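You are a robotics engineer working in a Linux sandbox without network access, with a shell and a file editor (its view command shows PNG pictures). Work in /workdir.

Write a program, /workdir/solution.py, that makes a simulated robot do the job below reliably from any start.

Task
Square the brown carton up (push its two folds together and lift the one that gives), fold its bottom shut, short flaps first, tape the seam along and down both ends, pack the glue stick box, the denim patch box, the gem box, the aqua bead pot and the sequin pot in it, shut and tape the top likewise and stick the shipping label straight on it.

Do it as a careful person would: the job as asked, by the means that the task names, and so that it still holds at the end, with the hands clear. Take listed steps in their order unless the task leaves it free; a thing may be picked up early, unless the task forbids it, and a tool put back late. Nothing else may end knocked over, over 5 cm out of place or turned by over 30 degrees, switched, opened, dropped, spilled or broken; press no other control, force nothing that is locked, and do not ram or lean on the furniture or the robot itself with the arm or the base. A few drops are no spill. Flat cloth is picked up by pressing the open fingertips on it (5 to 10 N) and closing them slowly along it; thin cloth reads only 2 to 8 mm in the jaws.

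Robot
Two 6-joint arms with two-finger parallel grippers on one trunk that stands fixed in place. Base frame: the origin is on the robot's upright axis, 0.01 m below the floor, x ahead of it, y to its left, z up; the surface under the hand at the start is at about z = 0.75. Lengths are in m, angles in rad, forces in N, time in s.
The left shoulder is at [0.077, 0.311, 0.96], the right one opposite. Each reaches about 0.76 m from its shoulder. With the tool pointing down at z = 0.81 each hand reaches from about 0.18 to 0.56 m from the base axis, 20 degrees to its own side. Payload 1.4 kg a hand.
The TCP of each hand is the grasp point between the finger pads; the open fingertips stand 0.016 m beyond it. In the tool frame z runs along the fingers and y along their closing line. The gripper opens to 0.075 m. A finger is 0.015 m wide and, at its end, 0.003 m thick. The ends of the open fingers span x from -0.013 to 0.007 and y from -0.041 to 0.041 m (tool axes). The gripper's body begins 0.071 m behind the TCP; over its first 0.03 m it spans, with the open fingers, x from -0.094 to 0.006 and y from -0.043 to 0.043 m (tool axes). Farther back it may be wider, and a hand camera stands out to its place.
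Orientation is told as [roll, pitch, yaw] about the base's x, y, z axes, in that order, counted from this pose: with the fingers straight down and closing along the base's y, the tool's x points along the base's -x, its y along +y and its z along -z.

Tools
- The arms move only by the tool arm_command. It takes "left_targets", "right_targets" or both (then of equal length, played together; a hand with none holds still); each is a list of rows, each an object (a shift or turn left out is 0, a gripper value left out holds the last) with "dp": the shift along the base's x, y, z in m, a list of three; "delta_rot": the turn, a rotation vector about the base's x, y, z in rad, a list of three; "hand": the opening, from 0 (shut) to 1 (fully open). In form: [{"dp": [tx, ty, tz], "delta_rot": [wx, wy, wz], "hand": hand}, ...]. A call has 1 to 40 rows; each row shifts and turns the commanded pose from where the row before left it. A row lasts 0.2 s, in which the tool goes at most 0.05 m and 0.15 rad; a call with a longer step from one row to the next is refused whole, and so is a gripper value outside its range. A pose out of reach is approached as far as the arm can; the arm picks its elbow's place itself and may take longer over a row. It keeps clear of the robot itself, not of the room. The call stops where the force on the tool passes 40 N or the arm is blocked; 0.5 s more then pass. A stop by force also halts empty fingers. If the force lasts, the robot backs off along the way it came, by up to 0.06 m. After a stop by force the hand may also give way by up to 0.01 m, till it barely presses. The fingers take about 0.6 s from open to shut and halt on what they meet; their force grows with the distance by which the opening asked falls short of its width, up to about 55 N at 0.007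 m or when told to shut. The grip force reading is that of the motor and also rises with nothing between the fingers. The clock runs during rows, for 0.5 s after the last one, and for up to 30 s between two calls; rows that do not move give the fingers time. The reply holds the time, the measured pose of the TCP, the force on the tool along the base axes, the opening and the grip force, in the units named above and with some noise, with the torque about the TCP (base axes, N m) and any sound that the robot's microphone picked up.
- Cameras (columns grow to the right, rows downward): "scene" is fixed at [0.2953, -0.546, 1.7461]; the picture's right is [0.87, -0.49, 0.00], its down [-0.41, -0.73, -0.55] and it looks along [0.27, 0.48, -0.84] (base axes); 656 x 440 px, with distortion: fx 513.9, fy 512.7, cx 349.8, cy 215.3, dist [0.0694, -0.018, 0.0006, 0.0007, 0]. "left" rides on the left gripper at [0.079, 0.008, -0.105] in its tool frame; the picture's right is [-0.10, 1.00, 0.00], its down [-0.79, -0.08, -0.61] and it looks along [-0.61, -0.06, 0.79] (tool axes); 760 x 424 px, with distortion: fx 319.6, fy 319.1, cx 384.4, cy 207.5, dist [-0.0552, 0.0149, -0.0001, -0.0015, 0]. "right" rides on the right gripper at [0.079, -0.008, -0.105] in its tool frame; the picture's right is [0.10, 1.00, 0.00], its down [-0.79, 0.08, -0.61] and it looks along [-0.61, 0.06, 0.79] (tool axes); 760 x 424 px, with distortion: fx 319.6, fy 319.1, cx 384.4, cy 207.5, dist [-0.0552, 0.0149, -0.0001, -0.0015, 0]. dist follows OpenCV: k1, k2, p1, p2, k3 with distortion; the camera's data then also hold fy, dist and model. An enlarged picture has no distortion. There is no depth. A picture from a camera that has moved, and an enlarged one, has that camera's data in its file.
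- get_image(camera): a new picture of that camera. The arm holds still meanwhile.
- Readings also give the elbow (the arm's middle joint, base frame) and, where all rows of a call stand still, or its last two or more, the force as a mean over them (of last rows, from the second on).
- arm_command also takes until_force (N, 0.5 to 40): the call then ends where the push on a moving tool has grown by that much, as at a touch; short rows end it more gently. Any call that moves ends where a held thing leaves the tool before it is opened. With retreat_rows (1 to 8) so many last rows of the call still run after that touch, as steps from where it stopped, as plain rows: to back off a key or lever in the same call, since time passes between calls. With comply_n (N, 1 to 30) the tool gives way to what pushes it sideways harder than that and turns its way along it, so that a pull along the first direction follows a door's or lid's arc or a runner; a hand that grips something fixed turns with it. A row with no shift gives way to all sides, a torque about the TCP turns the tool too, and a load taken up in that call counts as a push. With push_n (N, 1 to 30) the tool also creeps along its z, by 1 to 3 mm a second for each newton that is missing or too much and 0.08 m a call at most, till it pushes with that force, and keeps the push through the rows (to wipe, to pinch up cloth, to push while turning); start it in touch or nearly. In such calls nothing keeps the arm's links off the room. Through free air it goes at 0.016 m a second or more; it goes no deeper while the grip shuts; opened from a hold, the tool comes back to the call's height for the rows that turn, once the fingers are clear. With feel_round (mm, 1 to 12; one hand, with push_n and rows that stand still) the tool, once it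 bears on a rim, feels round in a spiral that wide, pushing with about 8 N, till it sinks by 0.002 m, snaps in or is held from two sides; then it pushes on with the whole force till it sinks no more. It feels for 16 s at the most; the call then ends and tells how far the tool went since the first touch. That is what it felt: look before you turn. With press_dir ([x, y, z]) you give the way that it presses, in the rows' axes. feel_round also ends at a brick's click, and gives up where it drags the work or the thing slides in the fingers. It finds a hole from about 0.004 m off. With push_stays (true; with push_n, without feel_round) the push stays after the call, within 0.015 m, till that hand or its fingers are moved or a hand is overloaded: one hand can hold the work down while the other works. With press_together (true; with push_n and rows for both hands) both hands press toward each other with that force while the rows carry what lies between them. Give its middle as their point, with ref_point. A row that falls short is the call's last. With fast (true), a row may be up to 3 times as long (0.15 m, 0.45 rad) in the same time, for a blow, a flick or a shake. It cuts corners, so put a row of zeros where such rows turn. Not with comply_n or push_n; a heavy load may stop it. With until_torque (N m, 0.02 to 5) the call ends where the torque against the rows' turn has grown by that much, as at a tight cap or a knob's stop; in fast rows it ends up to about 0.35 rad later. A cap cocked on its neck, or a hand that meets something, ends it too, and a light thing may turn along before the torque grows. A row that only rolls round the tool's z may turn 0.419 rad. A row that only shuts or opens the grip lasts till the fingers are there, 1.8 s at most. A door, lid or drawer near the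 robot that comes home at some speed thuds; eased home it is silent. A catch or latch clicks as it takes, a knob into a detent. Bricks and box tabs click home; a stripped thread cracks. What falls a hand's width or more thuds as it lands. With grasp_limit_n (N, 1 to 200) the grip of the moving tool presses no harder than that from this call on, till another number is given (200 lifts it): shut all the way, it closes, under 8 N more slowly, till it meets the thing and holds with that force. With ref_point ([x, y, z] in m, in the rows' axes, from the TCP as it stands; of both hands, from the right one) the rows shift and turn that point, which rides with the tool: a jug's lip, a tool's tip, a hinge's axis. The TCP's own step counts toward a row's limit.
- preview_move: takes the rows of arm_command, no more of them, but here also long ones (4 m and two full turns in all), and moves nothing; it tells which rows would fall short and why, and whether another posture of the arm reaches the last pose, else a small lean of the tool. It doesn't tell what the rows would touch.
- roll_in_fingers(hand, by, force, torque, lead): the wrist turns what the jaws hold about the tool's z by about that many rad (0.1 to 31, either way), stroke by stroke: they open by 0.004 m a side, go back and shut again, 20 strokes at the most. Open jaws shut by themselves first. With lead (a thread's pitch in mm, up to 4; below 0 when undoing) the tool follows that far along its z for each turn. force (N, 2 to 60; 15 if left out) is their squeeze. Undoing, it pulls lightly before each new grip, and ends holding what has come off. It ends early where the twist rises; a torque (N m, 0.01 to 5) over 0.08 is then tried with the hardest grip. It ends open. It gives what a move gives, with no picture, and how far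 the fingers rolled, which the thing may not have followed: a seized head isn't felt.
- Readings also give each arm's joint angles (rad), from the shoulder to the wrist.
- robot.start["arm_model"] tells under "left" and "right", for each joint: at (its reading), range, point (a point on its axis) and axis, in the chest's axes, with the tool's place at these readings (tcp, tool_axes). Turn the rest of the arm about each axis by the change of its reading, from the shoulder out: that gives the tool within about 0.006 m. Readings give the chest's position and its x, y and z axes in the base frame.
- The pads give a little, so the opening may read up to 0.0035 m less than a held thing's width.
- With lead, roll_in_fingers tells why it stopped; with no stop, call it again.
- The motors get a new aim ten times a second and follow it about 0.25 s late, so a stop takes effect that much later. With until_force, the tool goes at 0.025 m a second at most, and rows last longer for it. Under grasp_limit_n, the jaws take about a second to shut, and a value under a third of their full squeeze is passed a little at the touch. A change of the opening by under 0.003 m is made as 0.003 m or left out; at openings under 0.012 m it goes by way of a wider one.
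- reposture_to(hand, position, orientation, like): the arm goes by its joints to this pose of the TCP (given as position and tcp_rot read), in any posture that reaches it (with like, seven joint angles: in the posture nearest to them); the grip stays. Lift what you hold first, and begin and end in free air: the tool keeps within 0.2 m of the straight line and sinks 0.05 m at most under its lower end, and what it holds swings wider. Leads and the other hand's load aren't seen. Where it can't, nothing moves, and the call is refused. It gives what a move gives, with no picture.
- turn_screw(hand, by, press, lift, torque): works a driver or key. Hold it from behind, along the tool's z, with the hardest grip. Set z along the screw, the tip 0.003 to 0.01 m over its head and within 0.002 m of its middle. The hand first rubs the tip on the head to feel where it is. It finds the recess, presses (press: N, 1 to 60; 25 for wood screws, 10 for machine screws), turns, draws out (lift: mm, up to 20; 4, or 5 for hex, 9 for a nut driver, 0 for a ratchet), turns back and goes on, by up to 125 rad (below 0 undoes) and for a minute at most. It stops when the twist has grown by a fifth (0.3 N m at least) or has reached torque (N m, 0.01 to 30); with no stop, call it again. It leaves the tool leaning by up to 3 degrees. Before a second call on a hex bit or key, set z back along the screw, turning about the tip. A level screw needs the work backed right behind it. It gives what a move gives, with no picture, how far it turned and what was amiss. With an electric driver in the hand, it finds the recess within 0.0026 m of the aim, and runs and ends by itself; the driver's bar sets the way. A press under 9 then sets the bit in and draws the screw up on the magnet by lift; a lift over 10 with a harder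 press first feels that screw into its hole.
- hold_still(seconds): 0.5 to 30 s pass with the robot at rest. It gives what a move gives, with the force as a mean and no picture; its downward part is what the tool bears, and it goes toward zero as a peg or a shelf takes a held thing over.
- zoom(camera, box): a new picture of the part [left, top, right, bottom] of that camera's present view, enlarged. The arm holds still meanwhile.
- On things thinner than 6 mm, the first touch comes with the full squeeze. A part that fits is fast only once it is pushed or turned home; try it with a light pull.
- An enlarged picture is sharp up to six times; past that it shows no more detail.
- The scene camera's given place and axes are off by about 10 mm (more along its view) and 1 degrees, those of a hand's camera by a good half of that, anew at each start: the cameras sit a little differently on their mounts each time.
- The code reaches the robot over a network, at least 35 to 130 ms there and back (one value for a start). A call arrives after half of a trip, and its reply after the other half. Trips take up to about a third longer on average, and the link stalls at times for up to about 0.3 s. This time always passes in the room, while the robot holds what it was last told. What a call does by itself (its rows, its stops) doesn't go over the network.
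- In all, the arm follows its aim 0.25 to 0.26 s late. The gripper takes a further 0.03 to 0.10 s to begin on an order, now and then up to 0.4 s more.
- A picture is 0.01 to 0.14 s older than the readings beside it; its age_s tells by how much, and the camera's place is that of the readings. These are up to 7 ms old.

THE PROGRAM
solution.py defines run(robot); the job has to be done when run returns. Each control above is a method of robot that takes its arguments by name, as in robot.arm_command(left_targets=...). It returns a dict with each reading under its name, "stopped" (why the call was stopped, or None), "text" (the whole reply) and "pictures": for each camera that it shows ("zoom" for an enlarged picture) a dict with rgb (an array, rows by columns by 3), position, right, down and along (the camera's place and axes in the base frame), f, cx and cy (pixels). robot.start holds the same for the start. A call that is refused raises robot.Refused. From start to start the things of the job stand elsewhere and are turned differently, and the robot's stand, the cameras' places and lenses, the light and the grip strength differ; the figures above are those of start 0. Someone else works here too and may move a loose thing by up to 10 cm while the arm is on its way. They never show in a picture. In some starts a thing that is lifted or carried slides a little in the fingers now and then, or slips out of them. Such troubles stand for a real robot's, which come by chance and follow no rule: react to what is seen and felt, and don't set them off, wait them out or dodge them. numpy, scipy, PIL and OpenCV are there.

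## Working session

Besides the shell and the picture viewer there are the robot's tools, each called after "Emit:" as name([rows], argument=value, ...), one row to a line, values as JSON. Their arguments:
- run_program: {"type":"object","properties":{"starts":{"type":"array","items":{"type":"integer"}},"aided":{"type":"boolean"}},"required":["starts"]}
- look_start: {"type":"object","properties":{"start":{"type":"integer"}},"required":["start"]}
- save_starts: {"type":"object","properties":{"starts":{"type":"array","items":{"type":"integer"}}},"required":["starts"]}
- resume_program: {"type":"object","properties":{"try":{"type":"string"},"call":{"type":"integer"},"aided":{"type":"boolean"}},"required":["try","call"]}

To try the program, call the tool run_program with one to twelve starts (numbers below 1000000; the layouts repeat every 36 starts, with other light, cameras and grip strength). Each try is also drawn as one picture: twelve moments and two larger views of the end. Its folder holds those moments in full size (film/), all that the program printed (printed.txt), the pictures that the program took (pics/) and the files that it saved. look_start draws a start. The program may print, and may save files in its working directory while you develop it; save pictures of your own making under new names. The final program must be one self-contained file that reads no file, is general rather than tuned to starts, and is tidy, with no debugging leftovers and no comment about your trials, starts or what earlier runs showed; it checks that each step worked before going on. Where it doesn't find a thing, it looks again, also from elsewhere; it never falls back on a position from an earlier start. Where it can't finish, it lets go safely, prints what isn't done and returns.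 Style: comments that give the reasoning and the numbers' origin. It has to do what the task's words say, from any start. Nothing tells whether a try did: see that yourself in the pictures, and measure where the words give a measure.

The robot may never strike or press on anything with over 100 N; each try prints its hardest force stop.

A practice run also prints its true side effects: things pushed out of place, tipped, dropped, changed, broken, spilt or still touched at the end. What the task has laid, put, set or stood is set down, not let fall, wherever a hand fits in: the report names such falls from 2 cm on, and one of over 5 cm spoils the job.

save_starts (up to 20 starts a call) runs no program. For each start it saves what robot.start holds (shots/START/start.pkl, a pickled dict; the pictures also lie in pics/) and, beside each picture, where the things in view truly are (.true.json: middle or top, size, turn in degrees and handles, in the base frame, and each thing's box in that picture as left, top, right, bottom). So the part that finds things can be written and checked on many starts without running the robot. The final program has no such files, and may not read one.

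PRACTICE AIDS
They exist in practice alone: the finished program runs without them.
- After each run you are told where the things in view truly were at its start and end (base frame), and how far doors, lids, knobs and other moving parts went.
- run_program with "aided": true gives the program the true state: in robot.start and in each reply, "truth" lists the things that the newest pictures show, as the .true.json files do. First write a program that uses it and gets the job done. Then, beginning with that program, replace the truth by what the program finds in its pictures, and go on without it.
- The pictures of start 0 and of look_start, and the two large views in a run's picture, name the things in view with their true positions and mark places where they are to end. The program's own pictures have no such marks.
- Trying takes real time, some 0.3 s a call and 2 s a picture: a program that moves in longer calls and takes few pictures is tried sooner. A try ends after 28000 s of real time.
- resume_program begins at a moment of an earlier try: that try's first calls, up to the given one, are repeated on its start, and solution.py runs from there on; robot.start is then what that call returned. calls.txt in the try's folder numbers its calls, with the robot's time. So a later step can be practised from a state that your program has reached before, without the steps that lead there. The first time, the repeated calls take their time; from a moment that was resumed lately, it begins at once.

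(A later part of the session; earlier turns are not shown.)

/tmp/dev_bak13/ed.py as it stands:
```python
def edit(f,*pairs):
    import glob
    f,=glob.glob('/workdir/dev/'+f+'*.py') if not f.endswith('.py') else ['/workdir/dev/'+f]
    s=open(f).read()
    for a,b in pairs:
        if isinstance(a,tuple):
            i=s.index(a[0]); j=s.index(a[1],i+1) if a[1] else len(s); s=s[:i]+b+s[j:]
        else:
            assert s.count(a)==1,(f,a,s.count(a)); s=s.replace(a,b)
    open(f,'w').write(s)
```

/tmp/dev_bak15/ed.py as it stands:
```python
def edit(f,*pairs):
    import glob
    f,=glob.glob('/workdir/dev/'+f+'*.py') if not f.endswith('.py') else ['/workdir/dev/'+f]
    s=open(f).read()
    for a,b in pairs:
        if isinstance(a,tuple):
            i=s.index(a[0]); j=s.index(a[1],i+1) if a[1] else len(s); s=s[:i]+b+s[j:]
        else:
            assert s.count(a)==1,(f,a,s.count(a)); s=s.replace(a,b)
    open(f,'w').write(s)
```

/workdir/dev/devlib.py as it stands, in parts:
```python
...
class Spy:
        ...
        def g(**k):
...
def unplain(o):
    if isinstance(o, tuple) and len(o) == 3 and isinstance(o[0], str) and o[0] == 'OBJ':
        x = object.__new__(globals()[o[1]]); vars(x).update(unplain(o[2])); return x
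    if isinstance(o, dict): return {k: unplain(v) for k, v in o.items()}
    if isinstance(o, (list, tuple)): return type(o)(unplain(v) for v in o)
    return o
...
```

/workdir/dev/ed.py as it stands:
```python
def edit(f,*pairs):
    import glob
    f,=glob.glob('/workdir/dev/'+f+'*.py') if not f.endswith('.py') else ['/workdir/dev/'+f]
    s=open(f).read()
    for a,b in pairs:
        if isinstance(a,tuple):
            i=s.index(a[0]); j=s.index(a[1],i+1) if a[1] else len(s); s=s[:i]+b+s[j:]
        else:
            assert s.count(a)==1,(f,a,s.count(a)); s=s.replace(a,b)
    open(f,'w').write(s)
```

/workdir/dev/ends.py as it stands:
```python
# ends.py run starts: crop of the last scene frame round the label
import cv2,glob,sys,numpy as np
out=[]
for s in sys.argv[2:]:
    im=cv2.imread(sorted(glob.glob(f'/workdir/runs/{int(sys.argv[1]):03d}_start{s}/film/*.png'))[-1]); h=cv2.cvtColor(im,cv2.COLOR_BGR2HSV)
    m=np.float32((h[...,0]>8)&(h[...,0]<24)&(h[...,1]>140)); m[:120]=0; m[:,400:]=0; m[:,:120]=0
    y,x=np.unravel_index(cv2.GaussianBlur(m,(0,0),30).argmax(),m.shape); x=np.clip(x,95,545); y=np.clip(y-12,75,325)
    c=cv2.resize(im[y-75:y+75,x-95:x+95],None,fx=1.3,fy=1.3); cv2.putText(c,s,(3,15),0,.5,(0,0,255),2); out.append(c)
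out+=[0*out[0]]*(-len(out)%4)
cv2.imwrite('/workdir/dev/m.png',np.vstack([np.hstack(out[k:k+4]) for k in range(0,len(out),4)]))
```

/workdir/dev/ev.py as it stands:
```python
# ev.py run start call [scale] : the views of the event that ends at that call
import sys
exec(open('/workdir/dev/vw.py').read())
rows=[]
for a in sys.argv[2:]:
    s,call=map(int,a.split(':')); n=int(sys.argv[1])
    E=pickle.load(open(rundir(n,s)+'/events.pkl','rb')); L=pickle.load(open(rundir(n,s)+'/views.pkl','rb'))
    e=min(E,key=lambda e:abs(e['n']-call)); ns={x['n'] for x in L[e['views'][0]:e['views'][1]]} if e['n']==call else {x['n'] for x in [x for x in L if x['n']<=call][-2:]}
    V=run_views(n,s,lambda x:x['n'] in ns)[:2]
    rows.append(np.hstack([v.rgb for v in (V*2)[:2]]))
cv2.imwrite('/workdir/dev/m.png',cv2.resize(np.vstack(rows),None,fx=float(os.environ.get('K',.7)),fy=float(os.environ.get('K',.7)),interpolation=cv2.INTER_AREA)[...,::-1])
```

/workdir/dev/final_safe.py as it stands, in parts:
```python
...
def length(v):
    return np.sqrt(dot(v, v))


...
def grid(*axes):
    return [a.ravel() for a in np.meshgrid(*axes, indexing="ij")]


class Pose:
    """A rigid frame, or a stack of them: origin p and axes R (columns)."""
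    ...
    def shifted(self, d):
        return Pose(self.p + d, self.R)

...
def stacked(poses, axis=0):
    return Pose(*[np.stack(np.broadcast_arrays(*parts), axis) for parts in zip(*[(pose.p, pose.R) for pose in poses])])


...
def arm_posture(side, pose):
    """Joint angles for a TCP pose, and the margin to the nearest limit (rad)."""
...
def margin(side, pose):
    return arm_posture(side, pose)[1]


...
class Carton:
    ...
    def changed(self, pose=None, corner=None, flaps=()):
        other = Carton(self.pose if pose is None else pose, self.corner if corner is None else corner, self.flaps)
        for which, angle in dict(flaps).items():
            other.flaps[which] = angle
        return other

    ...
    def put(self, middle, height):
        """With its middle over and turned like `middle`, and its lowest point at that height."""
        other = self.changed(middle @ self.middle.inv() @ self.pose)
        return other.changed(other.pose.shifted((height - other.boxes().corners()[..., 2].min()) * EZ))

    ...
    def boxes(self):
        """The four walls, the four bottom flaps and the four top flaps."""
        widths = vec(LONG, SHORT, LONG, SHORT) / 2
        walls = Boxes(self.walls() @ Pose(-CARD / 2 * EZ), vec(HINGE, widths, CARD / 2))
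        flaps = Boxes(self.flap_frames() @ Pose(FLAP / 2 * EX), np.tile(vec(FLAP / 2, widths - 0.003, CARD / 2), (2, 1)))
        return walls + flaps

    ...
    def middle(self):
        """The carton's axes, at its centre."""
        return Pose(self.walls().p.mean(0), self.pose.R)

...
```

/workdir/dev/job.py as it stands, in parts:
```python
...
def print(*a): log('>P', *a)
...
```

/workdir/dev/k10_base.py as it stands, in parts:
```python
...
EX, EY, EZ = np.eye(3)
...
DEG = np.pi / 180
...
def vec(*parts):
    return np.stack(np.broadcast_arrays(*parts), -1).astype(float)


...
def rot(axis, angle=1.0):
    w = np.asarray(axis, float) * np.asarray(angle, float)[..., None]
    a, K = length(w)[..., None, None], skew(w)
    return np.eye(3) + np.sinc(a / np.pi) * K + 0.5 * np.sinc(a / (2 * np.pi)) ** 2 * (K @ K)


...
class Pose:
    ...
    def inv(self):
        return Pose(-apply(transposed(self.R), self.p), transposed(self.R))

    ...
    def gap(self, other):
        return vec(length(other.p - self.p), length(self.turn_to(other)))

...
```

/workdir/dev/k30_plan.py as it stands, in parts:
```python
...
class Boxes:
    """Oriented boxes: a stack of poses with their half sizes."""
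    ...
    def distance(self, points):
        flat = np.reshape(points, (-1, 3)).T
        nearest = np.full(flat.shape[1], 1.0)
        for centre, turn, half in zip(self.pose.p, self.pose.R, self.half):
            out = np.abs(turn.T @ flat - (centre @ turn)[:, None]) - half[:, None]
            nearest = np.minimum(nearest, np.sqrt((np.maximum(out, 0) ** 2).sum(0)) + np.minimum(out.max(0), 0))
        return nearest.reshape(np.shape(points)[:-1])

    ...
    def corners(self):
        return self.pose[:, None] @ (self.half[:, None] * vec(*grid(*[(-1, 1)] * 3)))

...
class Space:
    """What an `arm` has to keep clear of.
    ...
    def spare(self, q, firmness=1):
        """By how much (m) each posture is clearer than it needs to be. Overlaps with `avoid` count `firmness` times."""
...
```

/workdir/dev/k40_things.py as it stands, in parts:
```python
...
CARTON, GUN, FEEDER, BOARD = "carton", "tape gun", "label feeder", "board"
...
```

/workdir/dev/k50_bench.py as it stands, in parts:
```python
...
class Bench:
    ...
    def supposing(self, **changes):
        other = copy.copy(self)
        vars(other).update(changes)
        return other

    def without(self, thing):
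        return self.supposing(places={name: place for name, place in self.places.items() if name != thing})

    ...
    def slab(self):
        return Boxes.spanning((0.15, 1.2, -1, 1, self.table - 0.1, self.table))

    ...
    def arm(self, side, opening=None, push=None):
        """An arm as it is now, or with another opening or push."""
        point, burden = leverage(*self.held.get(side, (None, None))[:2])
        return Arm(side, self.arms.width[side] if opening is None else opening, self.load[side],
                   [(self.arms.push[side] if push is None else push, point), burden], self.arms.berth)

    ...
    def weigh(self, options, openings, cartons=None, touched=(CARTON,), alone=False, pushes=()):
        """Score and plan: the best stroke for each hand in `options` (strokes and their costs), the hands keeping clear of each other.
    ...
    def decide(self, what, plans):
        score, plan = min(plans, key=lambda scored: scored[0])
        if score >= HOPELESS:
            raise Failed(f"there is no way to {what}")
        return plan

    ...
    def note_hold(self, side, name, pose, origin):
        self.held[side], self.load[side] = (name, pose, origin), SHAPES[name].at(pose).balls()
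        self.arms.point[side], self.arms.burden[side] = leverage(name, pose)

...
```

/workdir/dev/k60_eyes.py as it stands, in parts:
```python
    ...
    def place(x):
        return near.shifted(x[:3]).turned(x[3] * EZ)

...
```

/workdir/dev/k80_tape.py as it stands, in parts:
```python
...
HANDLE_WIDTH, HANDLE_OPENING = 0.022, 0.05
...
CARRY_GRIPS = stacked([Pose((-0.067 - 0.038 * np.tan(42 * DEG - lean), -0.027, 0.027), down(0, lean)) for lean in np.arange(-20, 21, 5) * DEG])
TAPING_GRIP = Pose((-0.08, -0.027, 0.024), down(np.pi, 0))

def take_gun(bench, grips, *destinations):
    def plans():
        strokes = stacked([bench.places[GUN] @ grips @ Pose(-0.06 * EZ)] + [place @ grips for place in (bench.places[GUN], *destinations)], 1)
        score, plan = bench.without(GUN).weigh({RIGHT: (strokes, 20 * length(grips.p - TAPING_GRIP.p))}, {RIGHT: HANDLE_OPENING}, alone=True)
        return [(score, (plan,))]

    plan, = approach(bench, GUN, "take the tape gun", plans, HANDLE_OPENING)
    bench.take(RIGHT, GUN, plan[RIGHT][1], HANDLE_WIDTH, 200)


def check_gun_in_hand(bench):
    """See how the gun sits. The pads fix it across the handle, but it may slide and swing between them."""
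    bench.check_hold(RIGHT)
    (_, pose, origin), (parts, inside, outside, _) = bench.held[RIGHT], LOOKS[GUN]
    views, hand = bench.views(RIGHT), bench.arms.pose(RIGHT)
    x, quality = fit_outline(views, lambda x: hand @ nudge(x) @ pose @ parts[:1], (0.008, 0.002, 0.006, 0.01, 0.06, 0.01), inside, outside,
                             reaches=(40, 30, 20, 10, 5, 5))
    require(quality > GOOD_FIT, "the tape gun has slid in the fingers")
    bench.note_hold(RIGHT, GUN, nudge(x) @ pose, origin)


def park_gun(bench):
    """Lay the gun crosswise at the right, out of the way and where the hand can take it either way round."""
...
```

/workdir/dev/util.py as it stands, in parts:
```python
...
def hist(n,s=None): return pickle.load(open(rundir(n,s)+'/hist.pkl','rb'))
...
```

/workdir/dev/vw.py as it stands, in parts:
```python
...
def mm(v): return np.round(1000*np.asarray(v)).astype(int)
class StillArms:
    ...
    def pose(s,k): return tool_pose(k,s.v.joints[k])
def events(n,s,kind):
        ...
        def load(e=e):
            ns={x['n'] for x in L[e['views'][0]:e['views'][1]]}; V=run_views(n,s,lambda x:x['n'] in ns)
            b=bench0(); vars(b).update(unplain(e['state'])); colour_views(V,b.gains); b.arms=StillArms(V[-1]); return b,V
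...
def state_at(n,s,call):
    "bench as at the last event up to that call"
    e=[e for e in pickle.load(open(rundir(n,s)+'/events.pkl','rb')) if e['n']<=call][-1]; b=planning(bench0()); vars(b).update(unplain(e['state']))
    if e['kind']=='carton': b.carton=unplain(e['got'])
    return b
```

```bash
cd /workdir && sed -n '/^def upright/,/^def plan_roll/p' dev/k70_carton.py; grep -n '\.put(' dev/k*.py | grep -v k70; sed -n '/^class Boxes/,/def corners/p' dev/k10_base.py
```

```text
def upright(x, y, yaw, end):
    """The pose of the carton's middle when it stands with `end` up. At yaw 0 a long wall faces the robot."""
    return Pose(vec(x, y, 0), rot(EZ, yaw) @ rot(EY, np.pi / 2 if end == BOTTOM else -np.pi / 2))


def crowding(bench, points, gap):
    """The cost of the carton, given by points all over it, having less than `gap` to the other things."""
    return excess((bench.clutter + bench.things(bench.places)).distance(points).min(-1), gap, -gap / 2)


def footing(bench, middle):
    """The cost of the carton's middle being near the table's front edge."""
    return excess((bench.edge.inv() @ middle)[..., 0], 0.1, -0.035)


def flap_grips(width):
    """Ways to take a flap in the jaws, in the flap's frame, and their costs."""
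    across, slant, face = grid(np.linspace(-1, 1, 5), np.arange(-60, 61, 10) * DEG, (-1, 1))
    grips = Pose(vec(FLAP - 0.022, across * (width / 2 - 0.038), 0), rot(EZ, slant) @ axes(-EX, face[:, None] * EY))
    return grips, 0.5 * slant**2 + 0.2 * across**2


def plan_carries(bench, goal, cost, end):
    """Scored plans for taking the carton to `goal` by an open flap at `end`, just clear of the table."""
    carton = bench.carton
    # Level fingers would bring the forearm onto the robot's body, so they take a lying carton a little from above.
    pitch = 12 * DEG * np.cross(carton.pose.R[:, 0] * (1 if end == TOP else -1), EZ)
    states = ([carton] * 2 + [carton.put(carton.middle.turned(pitch).toward(goal, share), bench.table + 0.016) for share in np.linspace(0, 1, 5)]
              + [carton.put(goal, bench.table)] * 2)
    way, boxes = stacked([state.pose for state in states]), [state.boxes() for state in states]
    points = (way @ carton.pose.inv())[:, None] @ boxes[0].balls()[:, :3]
    cost = cost + crowding(bench, points[3:], 0.014).max() + crowding(bench, points[-1], 0.025) + footing(bench, goal.p)
    grips, costs = flap_grips(vec(LONG, SHORT, LONG, SHORT)[:, None])
    is_open = np.broadcast_to(carton.flaps[end, :, None] < 25 * DEG, grips.shape)
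    grips = (carton.pose.inv() @ carton.flap_frames()[end, :, None] @ grips[None].shifted(vec((0.05, 0), 0, 0)[:, None, None]))[:, is_open]
    strokes = way @ grips[np.r_[0, [1] * (len(way) - 2), 0], np.arange(grips.shape[1])[:, None]]
    strokes = strokes.turned(np.outer(np.arange(len(way)) < 2, pitch), strokes.p[:, 1:2])
    # The pads hold little twist, so the weight must not have a long lever about their closing line.
    lever = np.abs(dot(np.cross(stacked([state.middle for state in states]).p - strokes.p, EZ), strokes.R[..., 1])).max(1)
    plans = [bench.weigh({side: (strokes, cost + np.resize(costs, len(strokes)) + excess(lever, 0.03, 0.025))}, {side: FLAP_OPENING}, boxes, (), True) for side in SIDES]
    return [(score, (plan, states[-1])) for score, plan in plans]


def grip_flaps(bench, plan):
    """Slip the jaws over the flaps' edges and shut them. The card reads 3 mm."""
    bench.arms.settle(*plan, tolerance=0.004, tries=2)
    bench.arms.move(step_of(plan, 1), speed=0.06)
    bench.arms.jaws(dict.fromkeys(plan, 0), grasp_limit_n=FLAP_GRIP)
    require(all(0.0015 < bench.arms.opening(side) < 0.007 for side in plan), "the jaws missed the flap")


def carry_by_flap(bench, goals, end):
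    """Set the carton's middle at the best of the `goals` (poses with their costs)."""
    arms = bench.arms
    plan, carried = approach(bench, CARTON, "carry the carton", lambda: sum((plan_carries(bench, *goal, end) for goal in goals), []), FLAP_OPENING)
    (side, stroke), = plan.items()
    grip_flaps(bench, plan)
    before, bench.carton = bench.carton, carried
    arms.move({side: stroke[2:-1]}, speed=0.1)
    arms.jaws({side: FLAP_OPENING})
    arms.move({side: arms.aim[side] @ stroke[-2].inv() @ stroke[-1]}, speed=0.1)
    find_carton(bench, before)


def plan_shoves(bench, way, spot, inward):
    """Scored plans, one per hand, for pushing the flat carton's middle along `way` by a `spot` on its edge."""
    way = way[np.r_[0, 0, :len(way), -1]]
    off, above = np.zeros((2, len(way)))
    off[[0, 1, -1]], above[[0, -1]] = 0.02, 0.05
    strokes = Pose(vec(*(way @ (spot - np.outer(off, inward))).T[:2], bench.table + above), ATTITUDES[:, None]) @ Pose(-TIP)
    states = [bench.carton.put(middle, bench.table) for middle in way]
    for side in SIDES:
        cost = tilt(ATTITUDES) ** 2
        for k in (1, -2):
            # The table's drag on the rubber tip bends the arm. If that dug the tip in, it would jam.
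            ahead, q = way[k].R @ inward, arm_posture(side, strokes[:, k])[0]
            up, on = (bearing(side, q, [(force, TIP)]) / np.sqrt(JOINT_STIFFNESS) for force in (EZ, ahead))
            cost = cost + excess(dot(up, on) / dot(up, up), -0.1, 0.3) + excess(np.abs(overhang(ATTITUDES, ahead) - 0.3), 0.25, 0.35)
        score, plan = bench.weigh({side: (strokes, cost)}, {side: 0}, [state.boxes() for state in states], alone=True)
        yield score, (plan, states[-1])


def shove_carton(bench, rate, wish):
    """Push the flat carton toward a better site with one fingertip that skims the table."""
    edge, place, distance = grid(np.arange(4) * np.pi / 2, np.linspace(-0.8, 0.8, 11), np.arange(0.03, 0.16, 0.025))
    inward = rot(EZ, edge) @ EX
    spots = (HINGE[0] + FLAP, (LONG + SHORT) / 2, 0) * (place[:, None] * np.cross(EZ, inward) - inward)
    lever = np.cross(spots, inward)[:, 2:] / DRAG_RADIUS
    advance = distance[:, None] * np.linspace(0, 1, 4) / (1 + lever**2)
    turn = advance * lever / DRAG_RADIUS

    def plans():
        middle = bench.carton.middle
        ways = middle @ Pose(apply(rot(EZ, turn / 2), inward[:, None] * advance[..., None]), rot(EZ, turn))
        points, ends = ways[:, 1:, None] @ bench.carton.boxes().at(middle.inv()).balls(0.03)[:, :3], ways[:, -1]
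        costs = (wish(*ends.p.T[:2], wrap(ends.yaw, np.pi) / DEG) + footing(bench, ends.p)
                 + crowding(bench, points, 0.014).max(1) + crowding(bench, points[:, -1], 0.035))
        best = HOPELESS, None
        for k in costs.argsort()[:40]:
            cost = (costs[k] - costs.min()) / 2
            if cost + 2 > best[0]:
                break
            score, (plan, shoved) = min(plan_shoves(bench, ways[k], spots[k], inward[k]), key=lambda scored: scored[0])
            if cost + score + 2 < best[0]:
                score += min(rate(bench.supposing(carton=shoved)), 6)
                best = min(best, (cost + score, (plan, shoved)), key=lambda scored: scored[0])
        return [best]

    plan, shoved = approach(bench, CARTON, "push the flat carton", plans, 0)
    (side, rise), = bench.touch_table(step_of(plan, 1)).items()
    before, bench.carton = bench.carton, shoved
    bench.arms.move({side: plan[side][1].shifted(rise)}, speed=0.04, push={side: -SKIM_FORCE * EZ})
    bench.arms.move({side: plan[side][2:-1].shifted(rise)}, speed=0.04)
    bench.arms.move({side: plan[side][-1]}, speed=0.06, push={side: ZERO})
    find_carton(bench, before)


def plan_slide(bench, goal, cost):
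    carton = bench.carton
    shares, shape = vec(0, 0, 0, 0.33, 0.67, 1, 1), carton.boxes().at(carton.middle.inv())
    way = carton.middle.toward(carton.put(goal, bench.table).middle, shares)
    # Its corners swing out as it turns, so it may have to swerve.
    swerves = vec(*grid(*[np.linspace(-0.045, 0.045, 7)] * 2), 0)[:, None] * (shares % 1 > 0)[:, None]
    costs = crowding(bench, way.shifted(swerves)[:, 3:6, None] @ shape.balls(0.03)[:, :3], 0.014).max(1) + 10 * length(swerves[:, 3])
    way, cost = way.shifted(swerves[costs.argmin()]), cost + costs.min() + footing(bench, goal.p)
    states = [carton.put(middle, bench.table) for middle in way]
    # Low on a lying carton, which would shear otherwise.
    height = carton.middle.p[2] if carton.up is not None else bench.table + 0.02
    left, options = unit(way.R[..., 1] * np.sign(carton.pose.R[:, 1] @ (-0.5, 1, 0)) * (1, 1, 0)), {}
    line = vec(*way.p.T[:2], height)[:, None] + left[:, None] * np.arange(-0.25, 0.25, 0.001)[:, None]
    within = np.flatnonzero(carton.boxes().distance(line[0] + 0.002 * EZ) < 0.003)
    off, rise = 0.016 * vec(1, 1, 0, 0, 0, 0, 1)[:, None], np.outer((1, 0, 0, 0, 0, 0, 1), 0.046 * EZ)
    for side, out, edge in zip(SIDES, (left, -left), (within[-1] - 1, within[0] + 1)):
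        unfit = excess(overhang(ATTITUDES[:, None], -out[:, None]).min(1), -0.4, -0.15)
        options[side] = Pose(line[:, edge] + off * out + rise, ATTITUDES[:, None]) @ Pose(-TIP), cost / 2 + tilt(ATTITUDES) ** 2 + unfit
    pushes = {side: MIRROR[side] * SLIDE_FORCE * left * (off == 0) for side in SIDES}
    score, plan = bench.weigh(options, dict.fromkeys(SIDES, 0), [state.boxes() for state in states], (CARTON, BOARD), pushes=pushes)
    return score, (plan, pushes, states[-1])


def slide_carton(bench, goals):
    """Slide the carton to the best of the `goals`, between two fingertips on its ends."""
    arms = bench.arms
    plan, pushes, slid = approach(bench, CARTON, "slide the carton", lambda: [plan_slide(bench, *goal) for goal in goals], 0)
    arms.settle(*SIDES, tolerance=0.003, tries=2)
    before, bench.carton = bench.carton, slid
    for k in range(1, len(plan[LEFT]) - 1):
        arms.move(step_of(plan, k), speed=0.04, push=step_of(pushes, k))
        if k != 2:
            arms.settle(*SIDES, tolerance=0.003, tries=2)
    arms.press(dict.fromkeys(SIDES, ZERO))
    arms.move({side: [plan[side][-1].shifted(-0.04 * EZ), plan[side][-1]] for side in SIDES}, speed=0.05)
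    find_carton(bench, before)


def choose_site(bench, posture, rate, wish):
    """The best place for the carton, its score and how cramped it is. `rate` scores the work there, and sites near `wish` are tried first."""
    x, y, yaw = grid(np.arange(0.34, 0.55, 0.02), np.arange(-0.24, 0.15, 0.02), np.arange(-27, 64, 5) * DEG)
    sites = planar(x, y, 0, yaw)
    cramped = crowding(bench, sites[:, None] @ bench.carton.put(posture, bench.table).boxes().balls(0.03)[:, :3], 0.035)
    costs, best = wish(x, y, yaw / DEG) + cramped + footing(bench, sites.p), (HOPELESS, None)
    for _ in range(25):
        k = costs.argmin()
        if costs[k] + 2 > best[0]:
            break
        score = rate(bench.supposing(carton=bench.carton.put(sites[k] @ posture, bench.table)))
        best = min(best, (costs[k] + score, sites[k] @ posture, score, cramped[k]), key=lambda scored: scored[0])
        costs += min(score, 4) * np.exp(-(length(vec(x - x[k], y - y[k], 0.25 * (yaw - yaw[k]))) / 0.03) ** 2)
    require(best[1] is not None, "there is no room for the carton")
    return best[1:]


def wish_to_stay(bench):
    (x0, y0, _), yaw0 = bench.carton.middle.p, bench.carton.lid.yaw / DEG - 90
    return lambda x, y, yaw: ((x - x0) / 0.08) ** 2 + ((y - y0) / 0.08) ** 2 + ((yaw - yaw0) / 30) ** 2


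def rate_standing_up(bench, end):
    goals = [upright(*bench.carton.middle.p[:2], yaw, end) for yaw in np.arange(0, 360, 30) * DEG]
    return min(score for goal in goals for score, _ in plan_carries(bench, goal, 0, end))


def bring_carton(bench, end, rate, wish):
    """Get the carton to where the work ahead can be done: carried by a flap with `end` up, or if that is None, slid as it is."""
    if end is not None and bench.carton.flaps[end].min() > 25 * DEG:
        end = None
    if end not in (None, bench.carton.up) and rate_standing_up(bench, end) > 3:
        bring_carton(bench, None, lambda there: rate_standing_up(there, end), lambda x, y, yaw: ((x - 0.46) / 0.06) ** 2 + ((y + 0.04) / 0.1) ** 2 + ((yaw - 21) / 20) ** 2)
    middle = bench.carton.middle
    posture = Pose(R=rot(EZ, np.arctan(middle.R[0, 1] / middle.R[1, 1])) @ middle.R) if end is None else upright(0, 0, 0, end)
    site, score, cramped = choose_site(bench, posture, rate, wish)
    # What the wrist can't do in one go is done by way of another pose, the less readily the more often.
    for detour in (1.5, 3, 6, 12, None):
        if end in (None, bench.carton.up) and rate(bench) + footing(bench, bench.carton.middle.p) < score + footing(bench, site.p) + (detour or 12) ** 0.7:
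            return
        require(detour, "the carton can't be brought to where the hands reach it")
        if end is None:
            slide_carton(bench, [(site, 0), (bench.carton.middle.toward(site, 0.5), detour + cramped)])
        else:
            carry_by_flap(bench, [(site.turned(turn * EZ).shifted(shift), 0.3 * abs(wrap(turn, np.pi)) + (detour + cramped) * (abs(wrap(turn, np.pi)) + length(shift) > 0.01))
                                  for turn in np.arange(0, 360, 30) * DEG for shift in (ZERO, 0.05 * EX, -0.05 * EY)], end)


def plan_roll(bench, wall, shift, turn):
```

```bash
cd /workdir && cat > /tmp/e.py <<'E'
exec(open('/workdir/dev/ed.py').read())
edit('k40',('''and its lowest point at that height."""
        other = self.changed(middle @ self.middle.inv() @ self.pose)
        return other.changed(other.pose.shifted((height - other.boxes().corners()[..., 2].min()) * EZ))''',
'''and its lowest point at that height. Lying, it presses the flaps under it flat."""
        other = self.changed(middle @ self.middle.inv() @ self.pose)
        stiff = other.boxes()[:4 if abs(middle.R[2, 0]) < 0.05 else None]
        return other.changed(other.pose.shifted((height - stiff.corners()[..., 2].min()) * EZ))'''))
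edit('k80',(('def take_gun','def check_gun_in_hand'),'''def take_gun(bench, grips, *destinations):
    """If it has slipped to beyond easy reach, the hand leans sideways, and the jaws tip the gun square as they shut."""
    which, lean = grid(range(len(grips)), np.arange(-30, 31, 10) * DEG if destinations else [0])
    grips, cost = grips[which], 20 * length(grips.p - TAPING_GRIP.p)[which] + 3 * (lean != 0) + 10 * lean**2
    leaning = grips @ Pose(R=rot(EX, lean))

    def plans():
        at = bench.places[GUN] @ leaning
        strokes = stacked([at @ Pose(-0.06 * EZ), at] + [place @ grips for place in destinations], 1)
        score, plan = bench.without(GUN).weigh({RIGHT: (strokes, cost)}, {RIGHT: HANDLE_OPENING}, alone=True)
        return [(score, (plan,))]

    plan, = approach(bench, GUN, "take the tape gun", plans, HANDLE_OPENING)
    origin, at = bench.places[GUN], plan[RIGHT][1]
    bench.take(RIGHT, GUN, at, HANDLE_WIDTH, 200)
    bench.note_hold(RIGHT, GUN, grips[(origin @ leaning).gap(at).sum(-1).argmin()].inv(), origin)


'''),
('''    arms = bench.arms
    take_gun(bench, TAPING_GRIP[None])
''','''    arms = bench.arms
    if margin(RIGHT, bench.places[GUN] @ TAPING_GRIP @ Pose(vec(0, 0, (0, -0.06)))).min() < 0.1:
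        park_gun(bench)
    take_gun(bench, TAPING_GRIP[None])
'''))
E
python3 /tmp/e.py; cat dev/off.py | head -20; cat dev/S; cat > /tmp/a.py <<'E'
exec(open('/workdir/dev/vw.py').read())
b=state_at(73,131,673)
def approach(bench,name,what,mk,op):
    P=mk(); print(what,P[0][0]); return bench.decide(what,P)
def take(side,name,at,w,f):
    print('take',mm(at.p),np.round(at.R[:,2],2)); o=b.places.pop(name); b.note_hold(side,name,at.inv()@o,o)
b.take=take
def sd(side,place):
    print('set',mm(place.p),place.yaw/DEG,np.round((place@b.held[side][1].inv()).R[:,2],2))
b.set_down=sd
print(margin(RIGHT, b.places[GUN] @ TAPING_GRIP @ Pose(vec(0, 0, (0, -0.06)))))
park_gun(b)
for d in sorted(glob.glob('/workdir/runs/07[23]_start*')):
    n,s=int(d.split('/')[-1][:3]),int(d.split('start')[1]); b=state_at(n,s,330)
    print(s,np.round(margin(RIGHT, b.places[GUN] @ TAPING_GRIP @ Pose(vec(0, 0, (0, -0.06)))).min(),2),end='; ')
E
python3 /tmp/a.py
```

```text
exec(open('/workdir/dev/util.py').read())
class FakeArms:
    aim=dict(REST); width={s:0.0 for s in SIDES}
def bench0(table=0.74):
    b=object.__new__(Bench); b.arms=FakeArms(); b.table=table; b.places={}; b.clutter=Boxes(); b.load={s:NO_BALLS for s in SIDES}; b.last_ways={}; return b
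def put(b,x,y,R,flaps=np.zeros((2,4))):
    c=Carton(Pose(),np.pi/2,flaps); c=c.changed(Pose((x,y,0),R)@c.middle.inv())
    b.carton=c.changed(c.pose.shifted((b.table-c.boxes().corners()[...,2].min())*EZ)); return b.carton
def standR(yaw,up): return rot(EZ,yaw*DEG)@rot(EY,np.pi/2 if up==BOTTOM else -np.pi/2)
def known(s):
    K={}
    for f in glob.glob(f'/workdir/shots/{s%36}/pics/*.true.json'):
        d=json.load(open(f))
        for t in (d if isinstance(d,list) else d.get('things',d)): K[t['name']]=t
    return K
def layout(s):
    """bench with the survey's result (0..11) or built from the truth"""
    b=bench0(); f=f'/workdir/dev/cal/bench{s}.pkl'
    if os.path.exists(f): vars(b).update(unplain(pickle.load(open(f,'rb')))); return b
    global KNOWN; KNOWN=K=known(s); z=K['shipping label']['centre'][2]-0.075; r=TR(K,z); b.table=z
#!/bin/bash
# S first,last layouts...   (two processes)
export OMP_NUM_THREADS=1 OPENBLAS_NUM_THREADS=1; r=$1; shift
echo "$@" | tr ' ' '\n' | xargs -P2 -n1 python3 /workdir/dev/sim.py $r 2>&1 | tee /tmp/sim.txt | sort -n -s
[-1.799 -1.978]
take the tape gun 40.0Traceback (most recent call last):
  File "/tmp/a.py", line 12, in <module>
    park_gun(b)
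    ~~~~~~~~^^^
  File "/workdir/dev/k80_tape.py", line 52, in park_gun
    take_gun(bench, CARRY_GRIPS, place)
    ~~~~~~~~^^^^^^^^^^^^^^^^^^^^^^^^^^^
  File "/workdir/dev/k80_tape.py", line 25, in take_gun
    plan, = approach(bench, GUN, "take the tape gun", plans, HANDLE_OPENING)
            ~~~~~~~~^^^^^^^^^^^^^^^^^^^^^^^^^^^^^^^^^^^^^^^^^^^^^^^^^^^^^^^^
  File "/tmp/a.py", line 4, in approach
    P=mk(); print(what,P[0][0]); return bench.decide(what,P)
                                        ~~~~~~~~~~~~^^^^^^^^
  File "/workdir/dev/k50_bench.py", line 116, in decide
    raise Failed(f"there is no way to {what}")
Failed: there is no way to take the tape gun
```

```bash
cd /workdir && cat > /tmp/a.py <<'E'
exec(open('/workdir/dev/vw.py').read())
b=state_at(73,131,673); g=b.places[GUN]
print(np.round(np.c_[b.clutter.pose.p-b.clutter.half,b.clutter.pose.p+b.clutter.half][b.clutter.pose.p[:,1]<-0.45],2))
for side in (10,20,30):
    G=g@CARRY_GRIPS@Pose(R=rot(EX,side*DEG)); print(side,mm(G.p[4]),np.round(arm_posture(RIGHT,G@Pose(-0.06*EZ))[1],2))
    for nm,av in (('clutter',b.clutter),('slab',b.slab()),('none',Boxes())):
        print('  ',nm,mm(Space(b.arm(RIGHT,0.05),av).spare(arm_posture(RIGHT,G)[0])))
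E
python3 /tmp/a.py; python3 dev/ends.py 73 131; ls runs/073_start131/film | tail -2
```

```text
[[ 0.45 -0.81  0.73  0.91 -0.7   0.82]
 [ 0.5  -0.71  0.73  0.91 -0.6   0.82]]
10 [ 541 -641  759] [ 0.08  0.1   0.1   0.1   0.03 -0.33 -0.55 -0.79 -1.04]
   clutter [-57 -62 -62 -62 -61 -57 -50 -49 -43]
   slab [-4 -5 -5 -5 -5 -6 -6 -7 -7]
   none [26 26 26 27 29 29 29 29 28]
20 [ 541 -641  759] [0.02 0.05 0.07 0.08 0.08 0.08 0.08 0.07 0.06]
   clutter [-60 -58 -58 -58 -57 -57 -57 -54 -53]
   slab [-8 -8 -9 -9 -9 -9 -9 -9 -8]
   none [19 19 19 19 19 19 20 21 23]
30 [ 541 -641  759] [-0.04  0.01  0.04  0.06  0.08  0.1   0.11  0.12  0.12]
   clutter [-62 -58 -58 -58 -59 -58 -55 -54 -53]
   slab [-11 -11 -12 -12 -12 -12 -12 -12 -11]
   none [17 17 17 16 16 16 16 16 16]
10_1452s.png
11_1617s.png
```

```bash
cd /workdir && python3 dev/ev.py 73 131:662 && ls runs/073_start131/ && W=150 dev/Q 73 131 657 664
```

```text
calls.txt
events.pkl
film
film.png
hist.pkl
log.txt
pics
printed.txt
solution.py
states.pkl
views.pkl
#658 | R[.427 -.572 .933] e[0 0 -3] F[-9 8 -3] w75.0
- #660 locate tape gun True [5 1 0] -2
> take the tape gun 4.0
>P While taping the bottom: there is no way to take the tape gun.
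#661 | L[.331 .133 1.09 ] e[0 0 0] F[1 1 -3] w75.0
#663 | R[.429 -.572 .934] e[2 -1 -3] F[-9 8 -3] w75.0
```

View /workdir/dev/m.png

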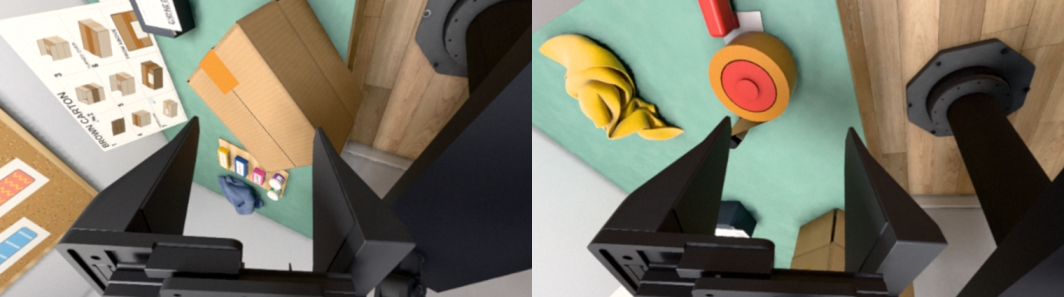

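```bash
cd /workdir && sed -n '/^class Boxes/,/def route/p' dev/k30_plan.py
```

```text
class Boxes:
    """Oriented boxes: a stack of poses with their half sizes."""

    def __init__(self, pose=Pose(np.zeros((0, 3))), half=np.zeros((0, 3))):
        self.pose = Pose(np.reshape(pose.p, (-1, 3)), np.reshape(pose.R, (-1, 3, 3)))
        self.half = np.reshape(half, (-1, 3))

    @classmethod
    def spanning(cls, *ranges):
        """From (x0, x1, y0, y1, z0, z1) for each box."""
        ranges = np.reshape(ranges, (-1, 3, 2))
        return cls(Pose(ranges.mean(-1)), np.ptp(ranges, axis=-1) / 2)

    def __add__(self, other):
        pose = Pose(np.vstack([self.pose.p, other.pose.p]), np.vstack([self.pose.R, other.pose.R]))
        return Boxes(pose, np.vstack([self.half, other.half]))

    def __getitem__(self, index):
        return Boxes(self.pose[index], self.half[index])

    def at(self, pose):
        return Boxes(pose @ self.pose, self.half)

    def distance(self, points):
        flat = np.reshape(points, (-1, 3)).T
        nearest = np.full(flat.shape[1], 1.0)
        for centre, turn, half in zip(self.pose.p, self.pose.R, self.half):
            out = np.abs(turn.T @ flat - (centre @ turn)[:, None]) - half[:, None]
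            nearest = np.minimum(nearest, np.sqrt((np.maximum(out, 0) ** 2).sum(0)) + np.minimum(out.max(0), 0))
        return nearest.reshape(np.shape(points)[:-1])

    def hide(self, eye, points):
        """Which points lie behind one of the boxes, taken as thin sheets."""
        near, far = self.pose.inv() @ eye, self.pose.inv() @ points[..., None, :]
        share = near[:, 2:] / (near[:, 2:] - far[..., 2:])
        return ((np.abs(share - 0.5) < 0.5) & (np.abs(near + share * (far - near)) < self.half)).all(-1).any(-1)

    def corners(self):
        return self.pose[:, None] @ (self.half[:, None] * vec(*grid(*[(-1, 1)] * 3)))

    def balls(self, size=0.02):
        """Balls that fill the boxes, for things that a hand carries."""
        found = []
        for pose, half in zip(self.pose, self.half):
            radius = np.clip(half.min(), 0.005, size)
            inner = np.maximum(half - radius, 0)
            points = vec(*grid(*[np.linspace(-h, h, int(np.ceil(h / size - 0.2)) + 1) for h in inner]))
            found.append(np.c_[pose @ (points - points.mean(0)), np.full(len(points), radius)])
        return np.vstack(found)


HOPELESS = 40.0  # score of a stroke that is out of reach or would collide
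NO_BALLS = np.zeros((0, 4))
# The stand, the trunk and the two arms' bases, as preview_move outlines them.
ROBOT_BODY = Boxes.spanning((-0.2, 0.16, -0.42, 0.42, 0.3, 0.85), (-0.2, 0, -0.2, 0.2, 0.85, 1.7),
                            (0.01, 0.11, 0.25, 0.35, 0.85, 1.0), (0.01, 0.11, -0.35, -0.25, 0.85, 1.0))


def arm_balls(side, q, opening, load=NO_BALLS, on_forearm=NO_BALLS):
    """Centres (..., n, 3) and radii of the balls of an arm: fingertips first, then hand, links and load."""
    frames = link_frames(side, q[..., None, :])
    fingers = np.repeat(FINGER_BALLS + (0, opening / 2, 0, 0), 2, 0)
    fingers[1::2, 1] *= -1
    parts = [(frames[3], np.vstack([fingers, HAND_BALLS])), *zip(frames[2::-1], LINK_BALLS[::-1]),
             (frames[1], on_forearm), (frames[3], load)]
    return (np.concatenate([frame @ balls[:, :3] for frame, balls in parts], -2),
            np.concatenate([balls[:, 3] for _, balls in parts]))


class Arm:
    """An arm with its jaws at an `opening`, carrying the balls `load` and exerting `efforts`. `berth` is added room to the robot itself."""

    def __init__(self, side, opening, load, efforts, berth):
        self.side, self.opening, self.load, self.berth = side, opening, load, berth
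        self.efforts = [(force, point) for force, point in efforts if force.any()]

    def true_balls(self, q):
        return arm_balls(self.side, q, self.opening, self.load)

    def sent_balls(self, q):
        """Where its command lies. The robot keeps clear of itself by that, and cuts short the rows that don't."""
        bend = bearing(self.side, q, self.efforts) / JOINT_STIFFNESS if self.efforts else 0
        centres, radii = arm_balls(self.side, q + bend - JOINT_ZERO[self.side], self.opening, on_forearm=ELBOW_ROOM)
        return centres - ROOT_SHIFT[self.side], radii + self.berth

    def at(self, pose):
        q = arm_posture(self.side, pose)[0]
        return self.true_balls(q), self.sent_balls(q)


def gaps_between(balls, fixed_balls):
    (centres, radii), (others, sizes) = balls, fixed_balls
    squared = dot(centres, centres)[..., None] + dot(others, others) - 2 * centres @ others.T
    return np.sqrt(np.abs(squared)) - radii[:, None] - sizes


class Space:
    """What an `arm` has to keep clear of.

    `avoid` is never to be touched. `work` may be touched by the fingertips and the load, and come the
    closer to the hand the nearer it is to the tips. `other` holds the other arm's balls, if it is near.
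    """

    def __init__(self, arm, avoid, work=Boxes(), other=None):
        self.side, self.arm, self.avoid, self.work, self.other = arm.side, arm, avoid, work, other

    def spare(self, q, firmness=1):
        """By how much (m) each posture is clearer than it needs to be. Overlaps with `avoid` count `firmness` times."""
        (centres, radii), sent = self.arm.true_balls(q), self.arm.sent_balls(q)
        own = slice(AT_TIP, len(radii) - len(self.arm.load))
        from_tip = length(centres[..., own, :] - centres[..., :2, :].mean(-2, keepdims=True)) - self.arm.opening / 2
        gaps = (self.avoid + ROBOT_BODY).distance(centres) - radii
        spares = [np.minimum(gaps, firmness * gaps) - 0.012,
                  self.work.distance(centres[..., own, :]) - radii[own] - np.clip(0.15 * (from_tip - 0.06), -0.005, 0.012),
                  3 * (ROBOT_BODY.distance(sent[0]) - sent[1] - 0.013)]
        if self.other:
            # The robot wants some 0.015 round the links, 0.03 to a finger, and each command leads by 0.006 for friction.
            thinner, thicker = np.sort(np.broadcast_arrays(sent[1][:, None], sent[1]), 0) - self.arm.berth
            wanted = 0.005 + (thicker > HAND_BALLS[:, 3].max()) * np.maximum(0.043 - thinner, 0.025)
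            spares += [gaps_between((centres, radii), self.other[0]).min(-1) - 0.016,
                       2 * (gaps_between(sent, self.other[1]) - wanted).min(-1)]
        return np.min([spare.min(-1) for spare in spares], 0)

    def route(self, start, goal):
```

```bash
cd /workdir && cat > /tmp/e.py <<'E'
exec(open('/workdir/dev/ed.py').read())
edit('k80',('''    leaning = grips @ Pose(R=rot(EX, lean))
''','''    leaning = grips.shifted(0.015 * np.abs(lean)[:, None] * EZ) @ Pose(R=rot(EX, lean))
'''),
('''        score, plan = bench.without(GUN).weigh({RIGHT: (strokes, cost)}, {RIGHT: HANDLE_OPENING}, alone=True)
''','''        # The boxes round low clutter are generous; where the gun lies flat, the table is bare.
        real = [box.half[0, 2] > 0.06 or box.distance(at.p[0]) > 0.05 for box in bench.clutter]
        room = bench.without(GUN).supposing(clutter=bench.clutter[np.flatnonzero(real)])
        score, plan = room.weigh({RIGHT: (strokes, cost)}, {RIGHT: HANDLE_OPENING}, alone=True)
'''))
E
python3 /tmp/e.py; cat > /tmp/a.py <<'E'
exec(open('/workdir/dev/vw.py').read())
b=state_at(73,131,673)
def approach(bench,name,what,mk,op):
    P=mk(); print(what,P[0][0]); return bench.decide(what,P)
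def take(side,name,at,w,f):
    print('take',mm(at.p),np.round(at.R[:,2],2)); o=b.places.pop(name); b.note_hold(side,name,at.inv()@o,o)
b.take=take
def sd(side,place):
    print('set',mm(place.p),place.yaw/DEG,np.round((place@b.held[side][1].inv()).R[:,2],2))
b.set_down=sd
park_gun(b)
for d in sorted(glob.glob('/workdir/runs/07[23]_start*')):
    n,s=int(d.split('/')[-1][:3]),int(d.split('start')[1]); b=state_at(n,s,330)
    print(s,np.round(margin(RIGHT, b.places[GUN] @ TAPING_GRIP @ Pose(vec(0, 0, (0, -0.06)))).min(),2),mm(b.clutter.distance(stacked([b.gun_home,b.places[GUN]])@CARRY_GRIPS.p[0])),end='; ')
E
python3 /tmp/a.py
```

```text
take the tape gun 4.665556172096144
take [ 540 -648  762] [ 0.16 -0.11 -0.98]
set [ 464 -468  732] 40.0 [-0.07 -0.06 -1.  ]
37 0.4 [323 102]; 43 0.61 [253 126]; 45 0.4 [323  77]; 50 0.44 [323 240]; 56 0.26 [349  91]; 57 0.57 [473 377]; 60 0.58 [882 905]; 63 0.65 [330 191]; 66 0.56 [304 110]; 67 0.29 [229  79]; 69 0.44 [499 565]; 71 0.53 [338 105]; 100 0.53 [304 197]; 101 0.29 [493 656]; 103 0.29 [230  79]; 104 0.29 [364  79]; 106 0.26 [323 389]; 112 0.29 [526 665]; 113 0.29 [511 739]; 117 0.48 [323 104]; 119 0.4 [323 102]; 125 0.23 [322 111]; 130 0.53 [323 217]; 131 0.3 [332 132]; 
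```

```bash
cd /workdir && cat > /tmp/w2.py <<'E'
exec(open('/workdir/dev/vw.py').read())
for d in sorted(sum((glob.glob(f'/workdir/runs/{r}_start*') for r in sys.argv[1:]),[])):
  n,s=int(d.split('/')[-1][:3]),int(d.split('start')[1]); H=hist(n,s); E=[e for e in pickle.load(open(d+'/events.pkl','rb')) if e['kind']=='gun']
  for e in E:
    c=unplain(e['state'])['carton']; out=[]; k=0
    for h in [h for h in H if h['n']>e['n'] and h['call']=='arm_command'][:16]:
        heard=h.get('heard') or ''; hs='r'*heard.count('rip')+'S'*heard.count('snap')
        if h['push'][RIGHT][2]<-1:
            k+=1
            if k not in (3,4,5): out.append(f"{h['right_ft_force'][2]:.0f}{hs}")
    print(s,e['step'],' '.join(out),end=' | ')
E
python3 /tmp/w2.py 070 072 073; grep -n 'HOLD_FORCE =' dev/k*.py
```

```text
54 5 6r 3rr 3rr 2rrr | 54 10 5r 0rr 0rr -1rrrr | 55 5 7r 4rr 3rr 3rrr | 55 10 4r -1rr -0rrr 0rrr | 56 5 7 3rr 3rr 4rrr | 56 5 6 2rr 3rr 4rrr | 56 5 5r 5rr 3rr 3rrr | 56 5 7r 3rr 4rr 4rrrr | 60 5 7r 4rr 4rr 1rrr | 60 10 6r 1rr 0rr 2rrr | 61 5 8r 3rrr 4rr 2rrr | 61 10 4r 0rr -0rr 1rrr | 62 5 6r 3rr 3rr 3rrr | 62 10 4 0rr 0rr 1rrr | 63 5 5 4rr 3rrr 4rrr | 63 10 6r 1rr 0rr -2rrr | 64 5 7r 2rr 2rr 2rrr | 64 10 5r -0rr 0rr -0rrr | 67 5 7r 4rr 3rr 3rrr | 68 5 7r 3rr 3rr 4rrr | 68 5 4 3rrr 4rr 4rr | 68 10 5r -1rr -1rr -1rrr | 69 5 7 3rr 3rr 0rrr | 70 5 9r 2rr 2rr 3rrr | 70 10 7 0rr 0rr -1rrr | 37 5 6r 1rrr 2rr 2rrr | 37 10 5r -1rr 1rr -0rrrr | 43 5 5 2rr 4rr 4rrr | 43 10 6 -0rr -1rr 0rrr | 45 5 8r 1rr 3rr 2rrr | 50 5 6r 2rr 3rr 3rrr | 50 10 6r 1rr 1rr 2rrr | 56 5 6r 2rr 2rr 5rrrr | 56 10 6 0rr 0rr -1rrrr | 57 5 6r 1rr 5rr 4rrr | 57 10 4r -1rr -0rr 0rrr | 57 10 5r 0rr 1rr 2rrr | 57 10 6r -2rr -1rr 2rrr | 57 10 4r 0rr 0rr 3rrr | 60 5 -0 -0 | 60 5 7r 4rr 5rr -4rrr | 60 10 6r -0rr 0rr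 1rrr | 63 5 8r 4rr 3rr 4rrrr | 63 10 3 1rr 0rr 1rrrr | 66 5 6 2rr 4rr -1rrr | 66 5 6 2rr 3rrr 3rrr | 66 10 7r 2rrr 1rr 0rrr | 67 5 8r 3rr 3rr 4rrr | 67 10 4r 1rr 0rr 1rrr | 69 5 5r 2rr 4rr 0rrr | 69 10 4r 1rr 1rr 2rrr | 71 5 6r 2rr 3rr 0rrr | 71 10 4 1rrr -0rr -1rrr | 100 5 5 3rr 3rr 3rrr | 100 10 5r 0rr -0rr 2rrr | 101 5 5r 3rr 4rr -4rrr | 101 10 4r -1rr -1rr 2rrrr | 103 5 7r 3rr 2rr 5rrr | 103 5 5r 4rr 3rr 5rrr | 103 10 6 1rr 1rr 1rrr | 104 5 4r 2rr 2rr 3rrr | 104 10 6r 0rr -0rrr 1rrr | 106 5 8r 4rr 3rr 4rrr | 106 10 6 0rr 2rr 1rrr | 112 5 6r 4rr 4rr 4rrr | 113 5 7r 4rr 3rr -1rrrr | 113 10 6r 0rr 1rr 2rrrr | 117 5 6 3rrr 2rr 4rrrr | 117 10 5 1rrr -1rr 2rrrr | 119 5 5r 3rr 3rr 3rrr | 119 10 7 1rr 2rr -2rrrr | 125 5 7r 6rr 4rr -2rrrr | 125 10 6 1rr 3rr -0rrrr | 130 5 6r 4rrr 3rr 3rrr | 130 10 7 1rr 2rr 1rrr | 131 5 7r 4r 4S 4 | dev/k75_flaps.py:8:HOLD_FORCE = 12.0  # keeps the long flaps down
```

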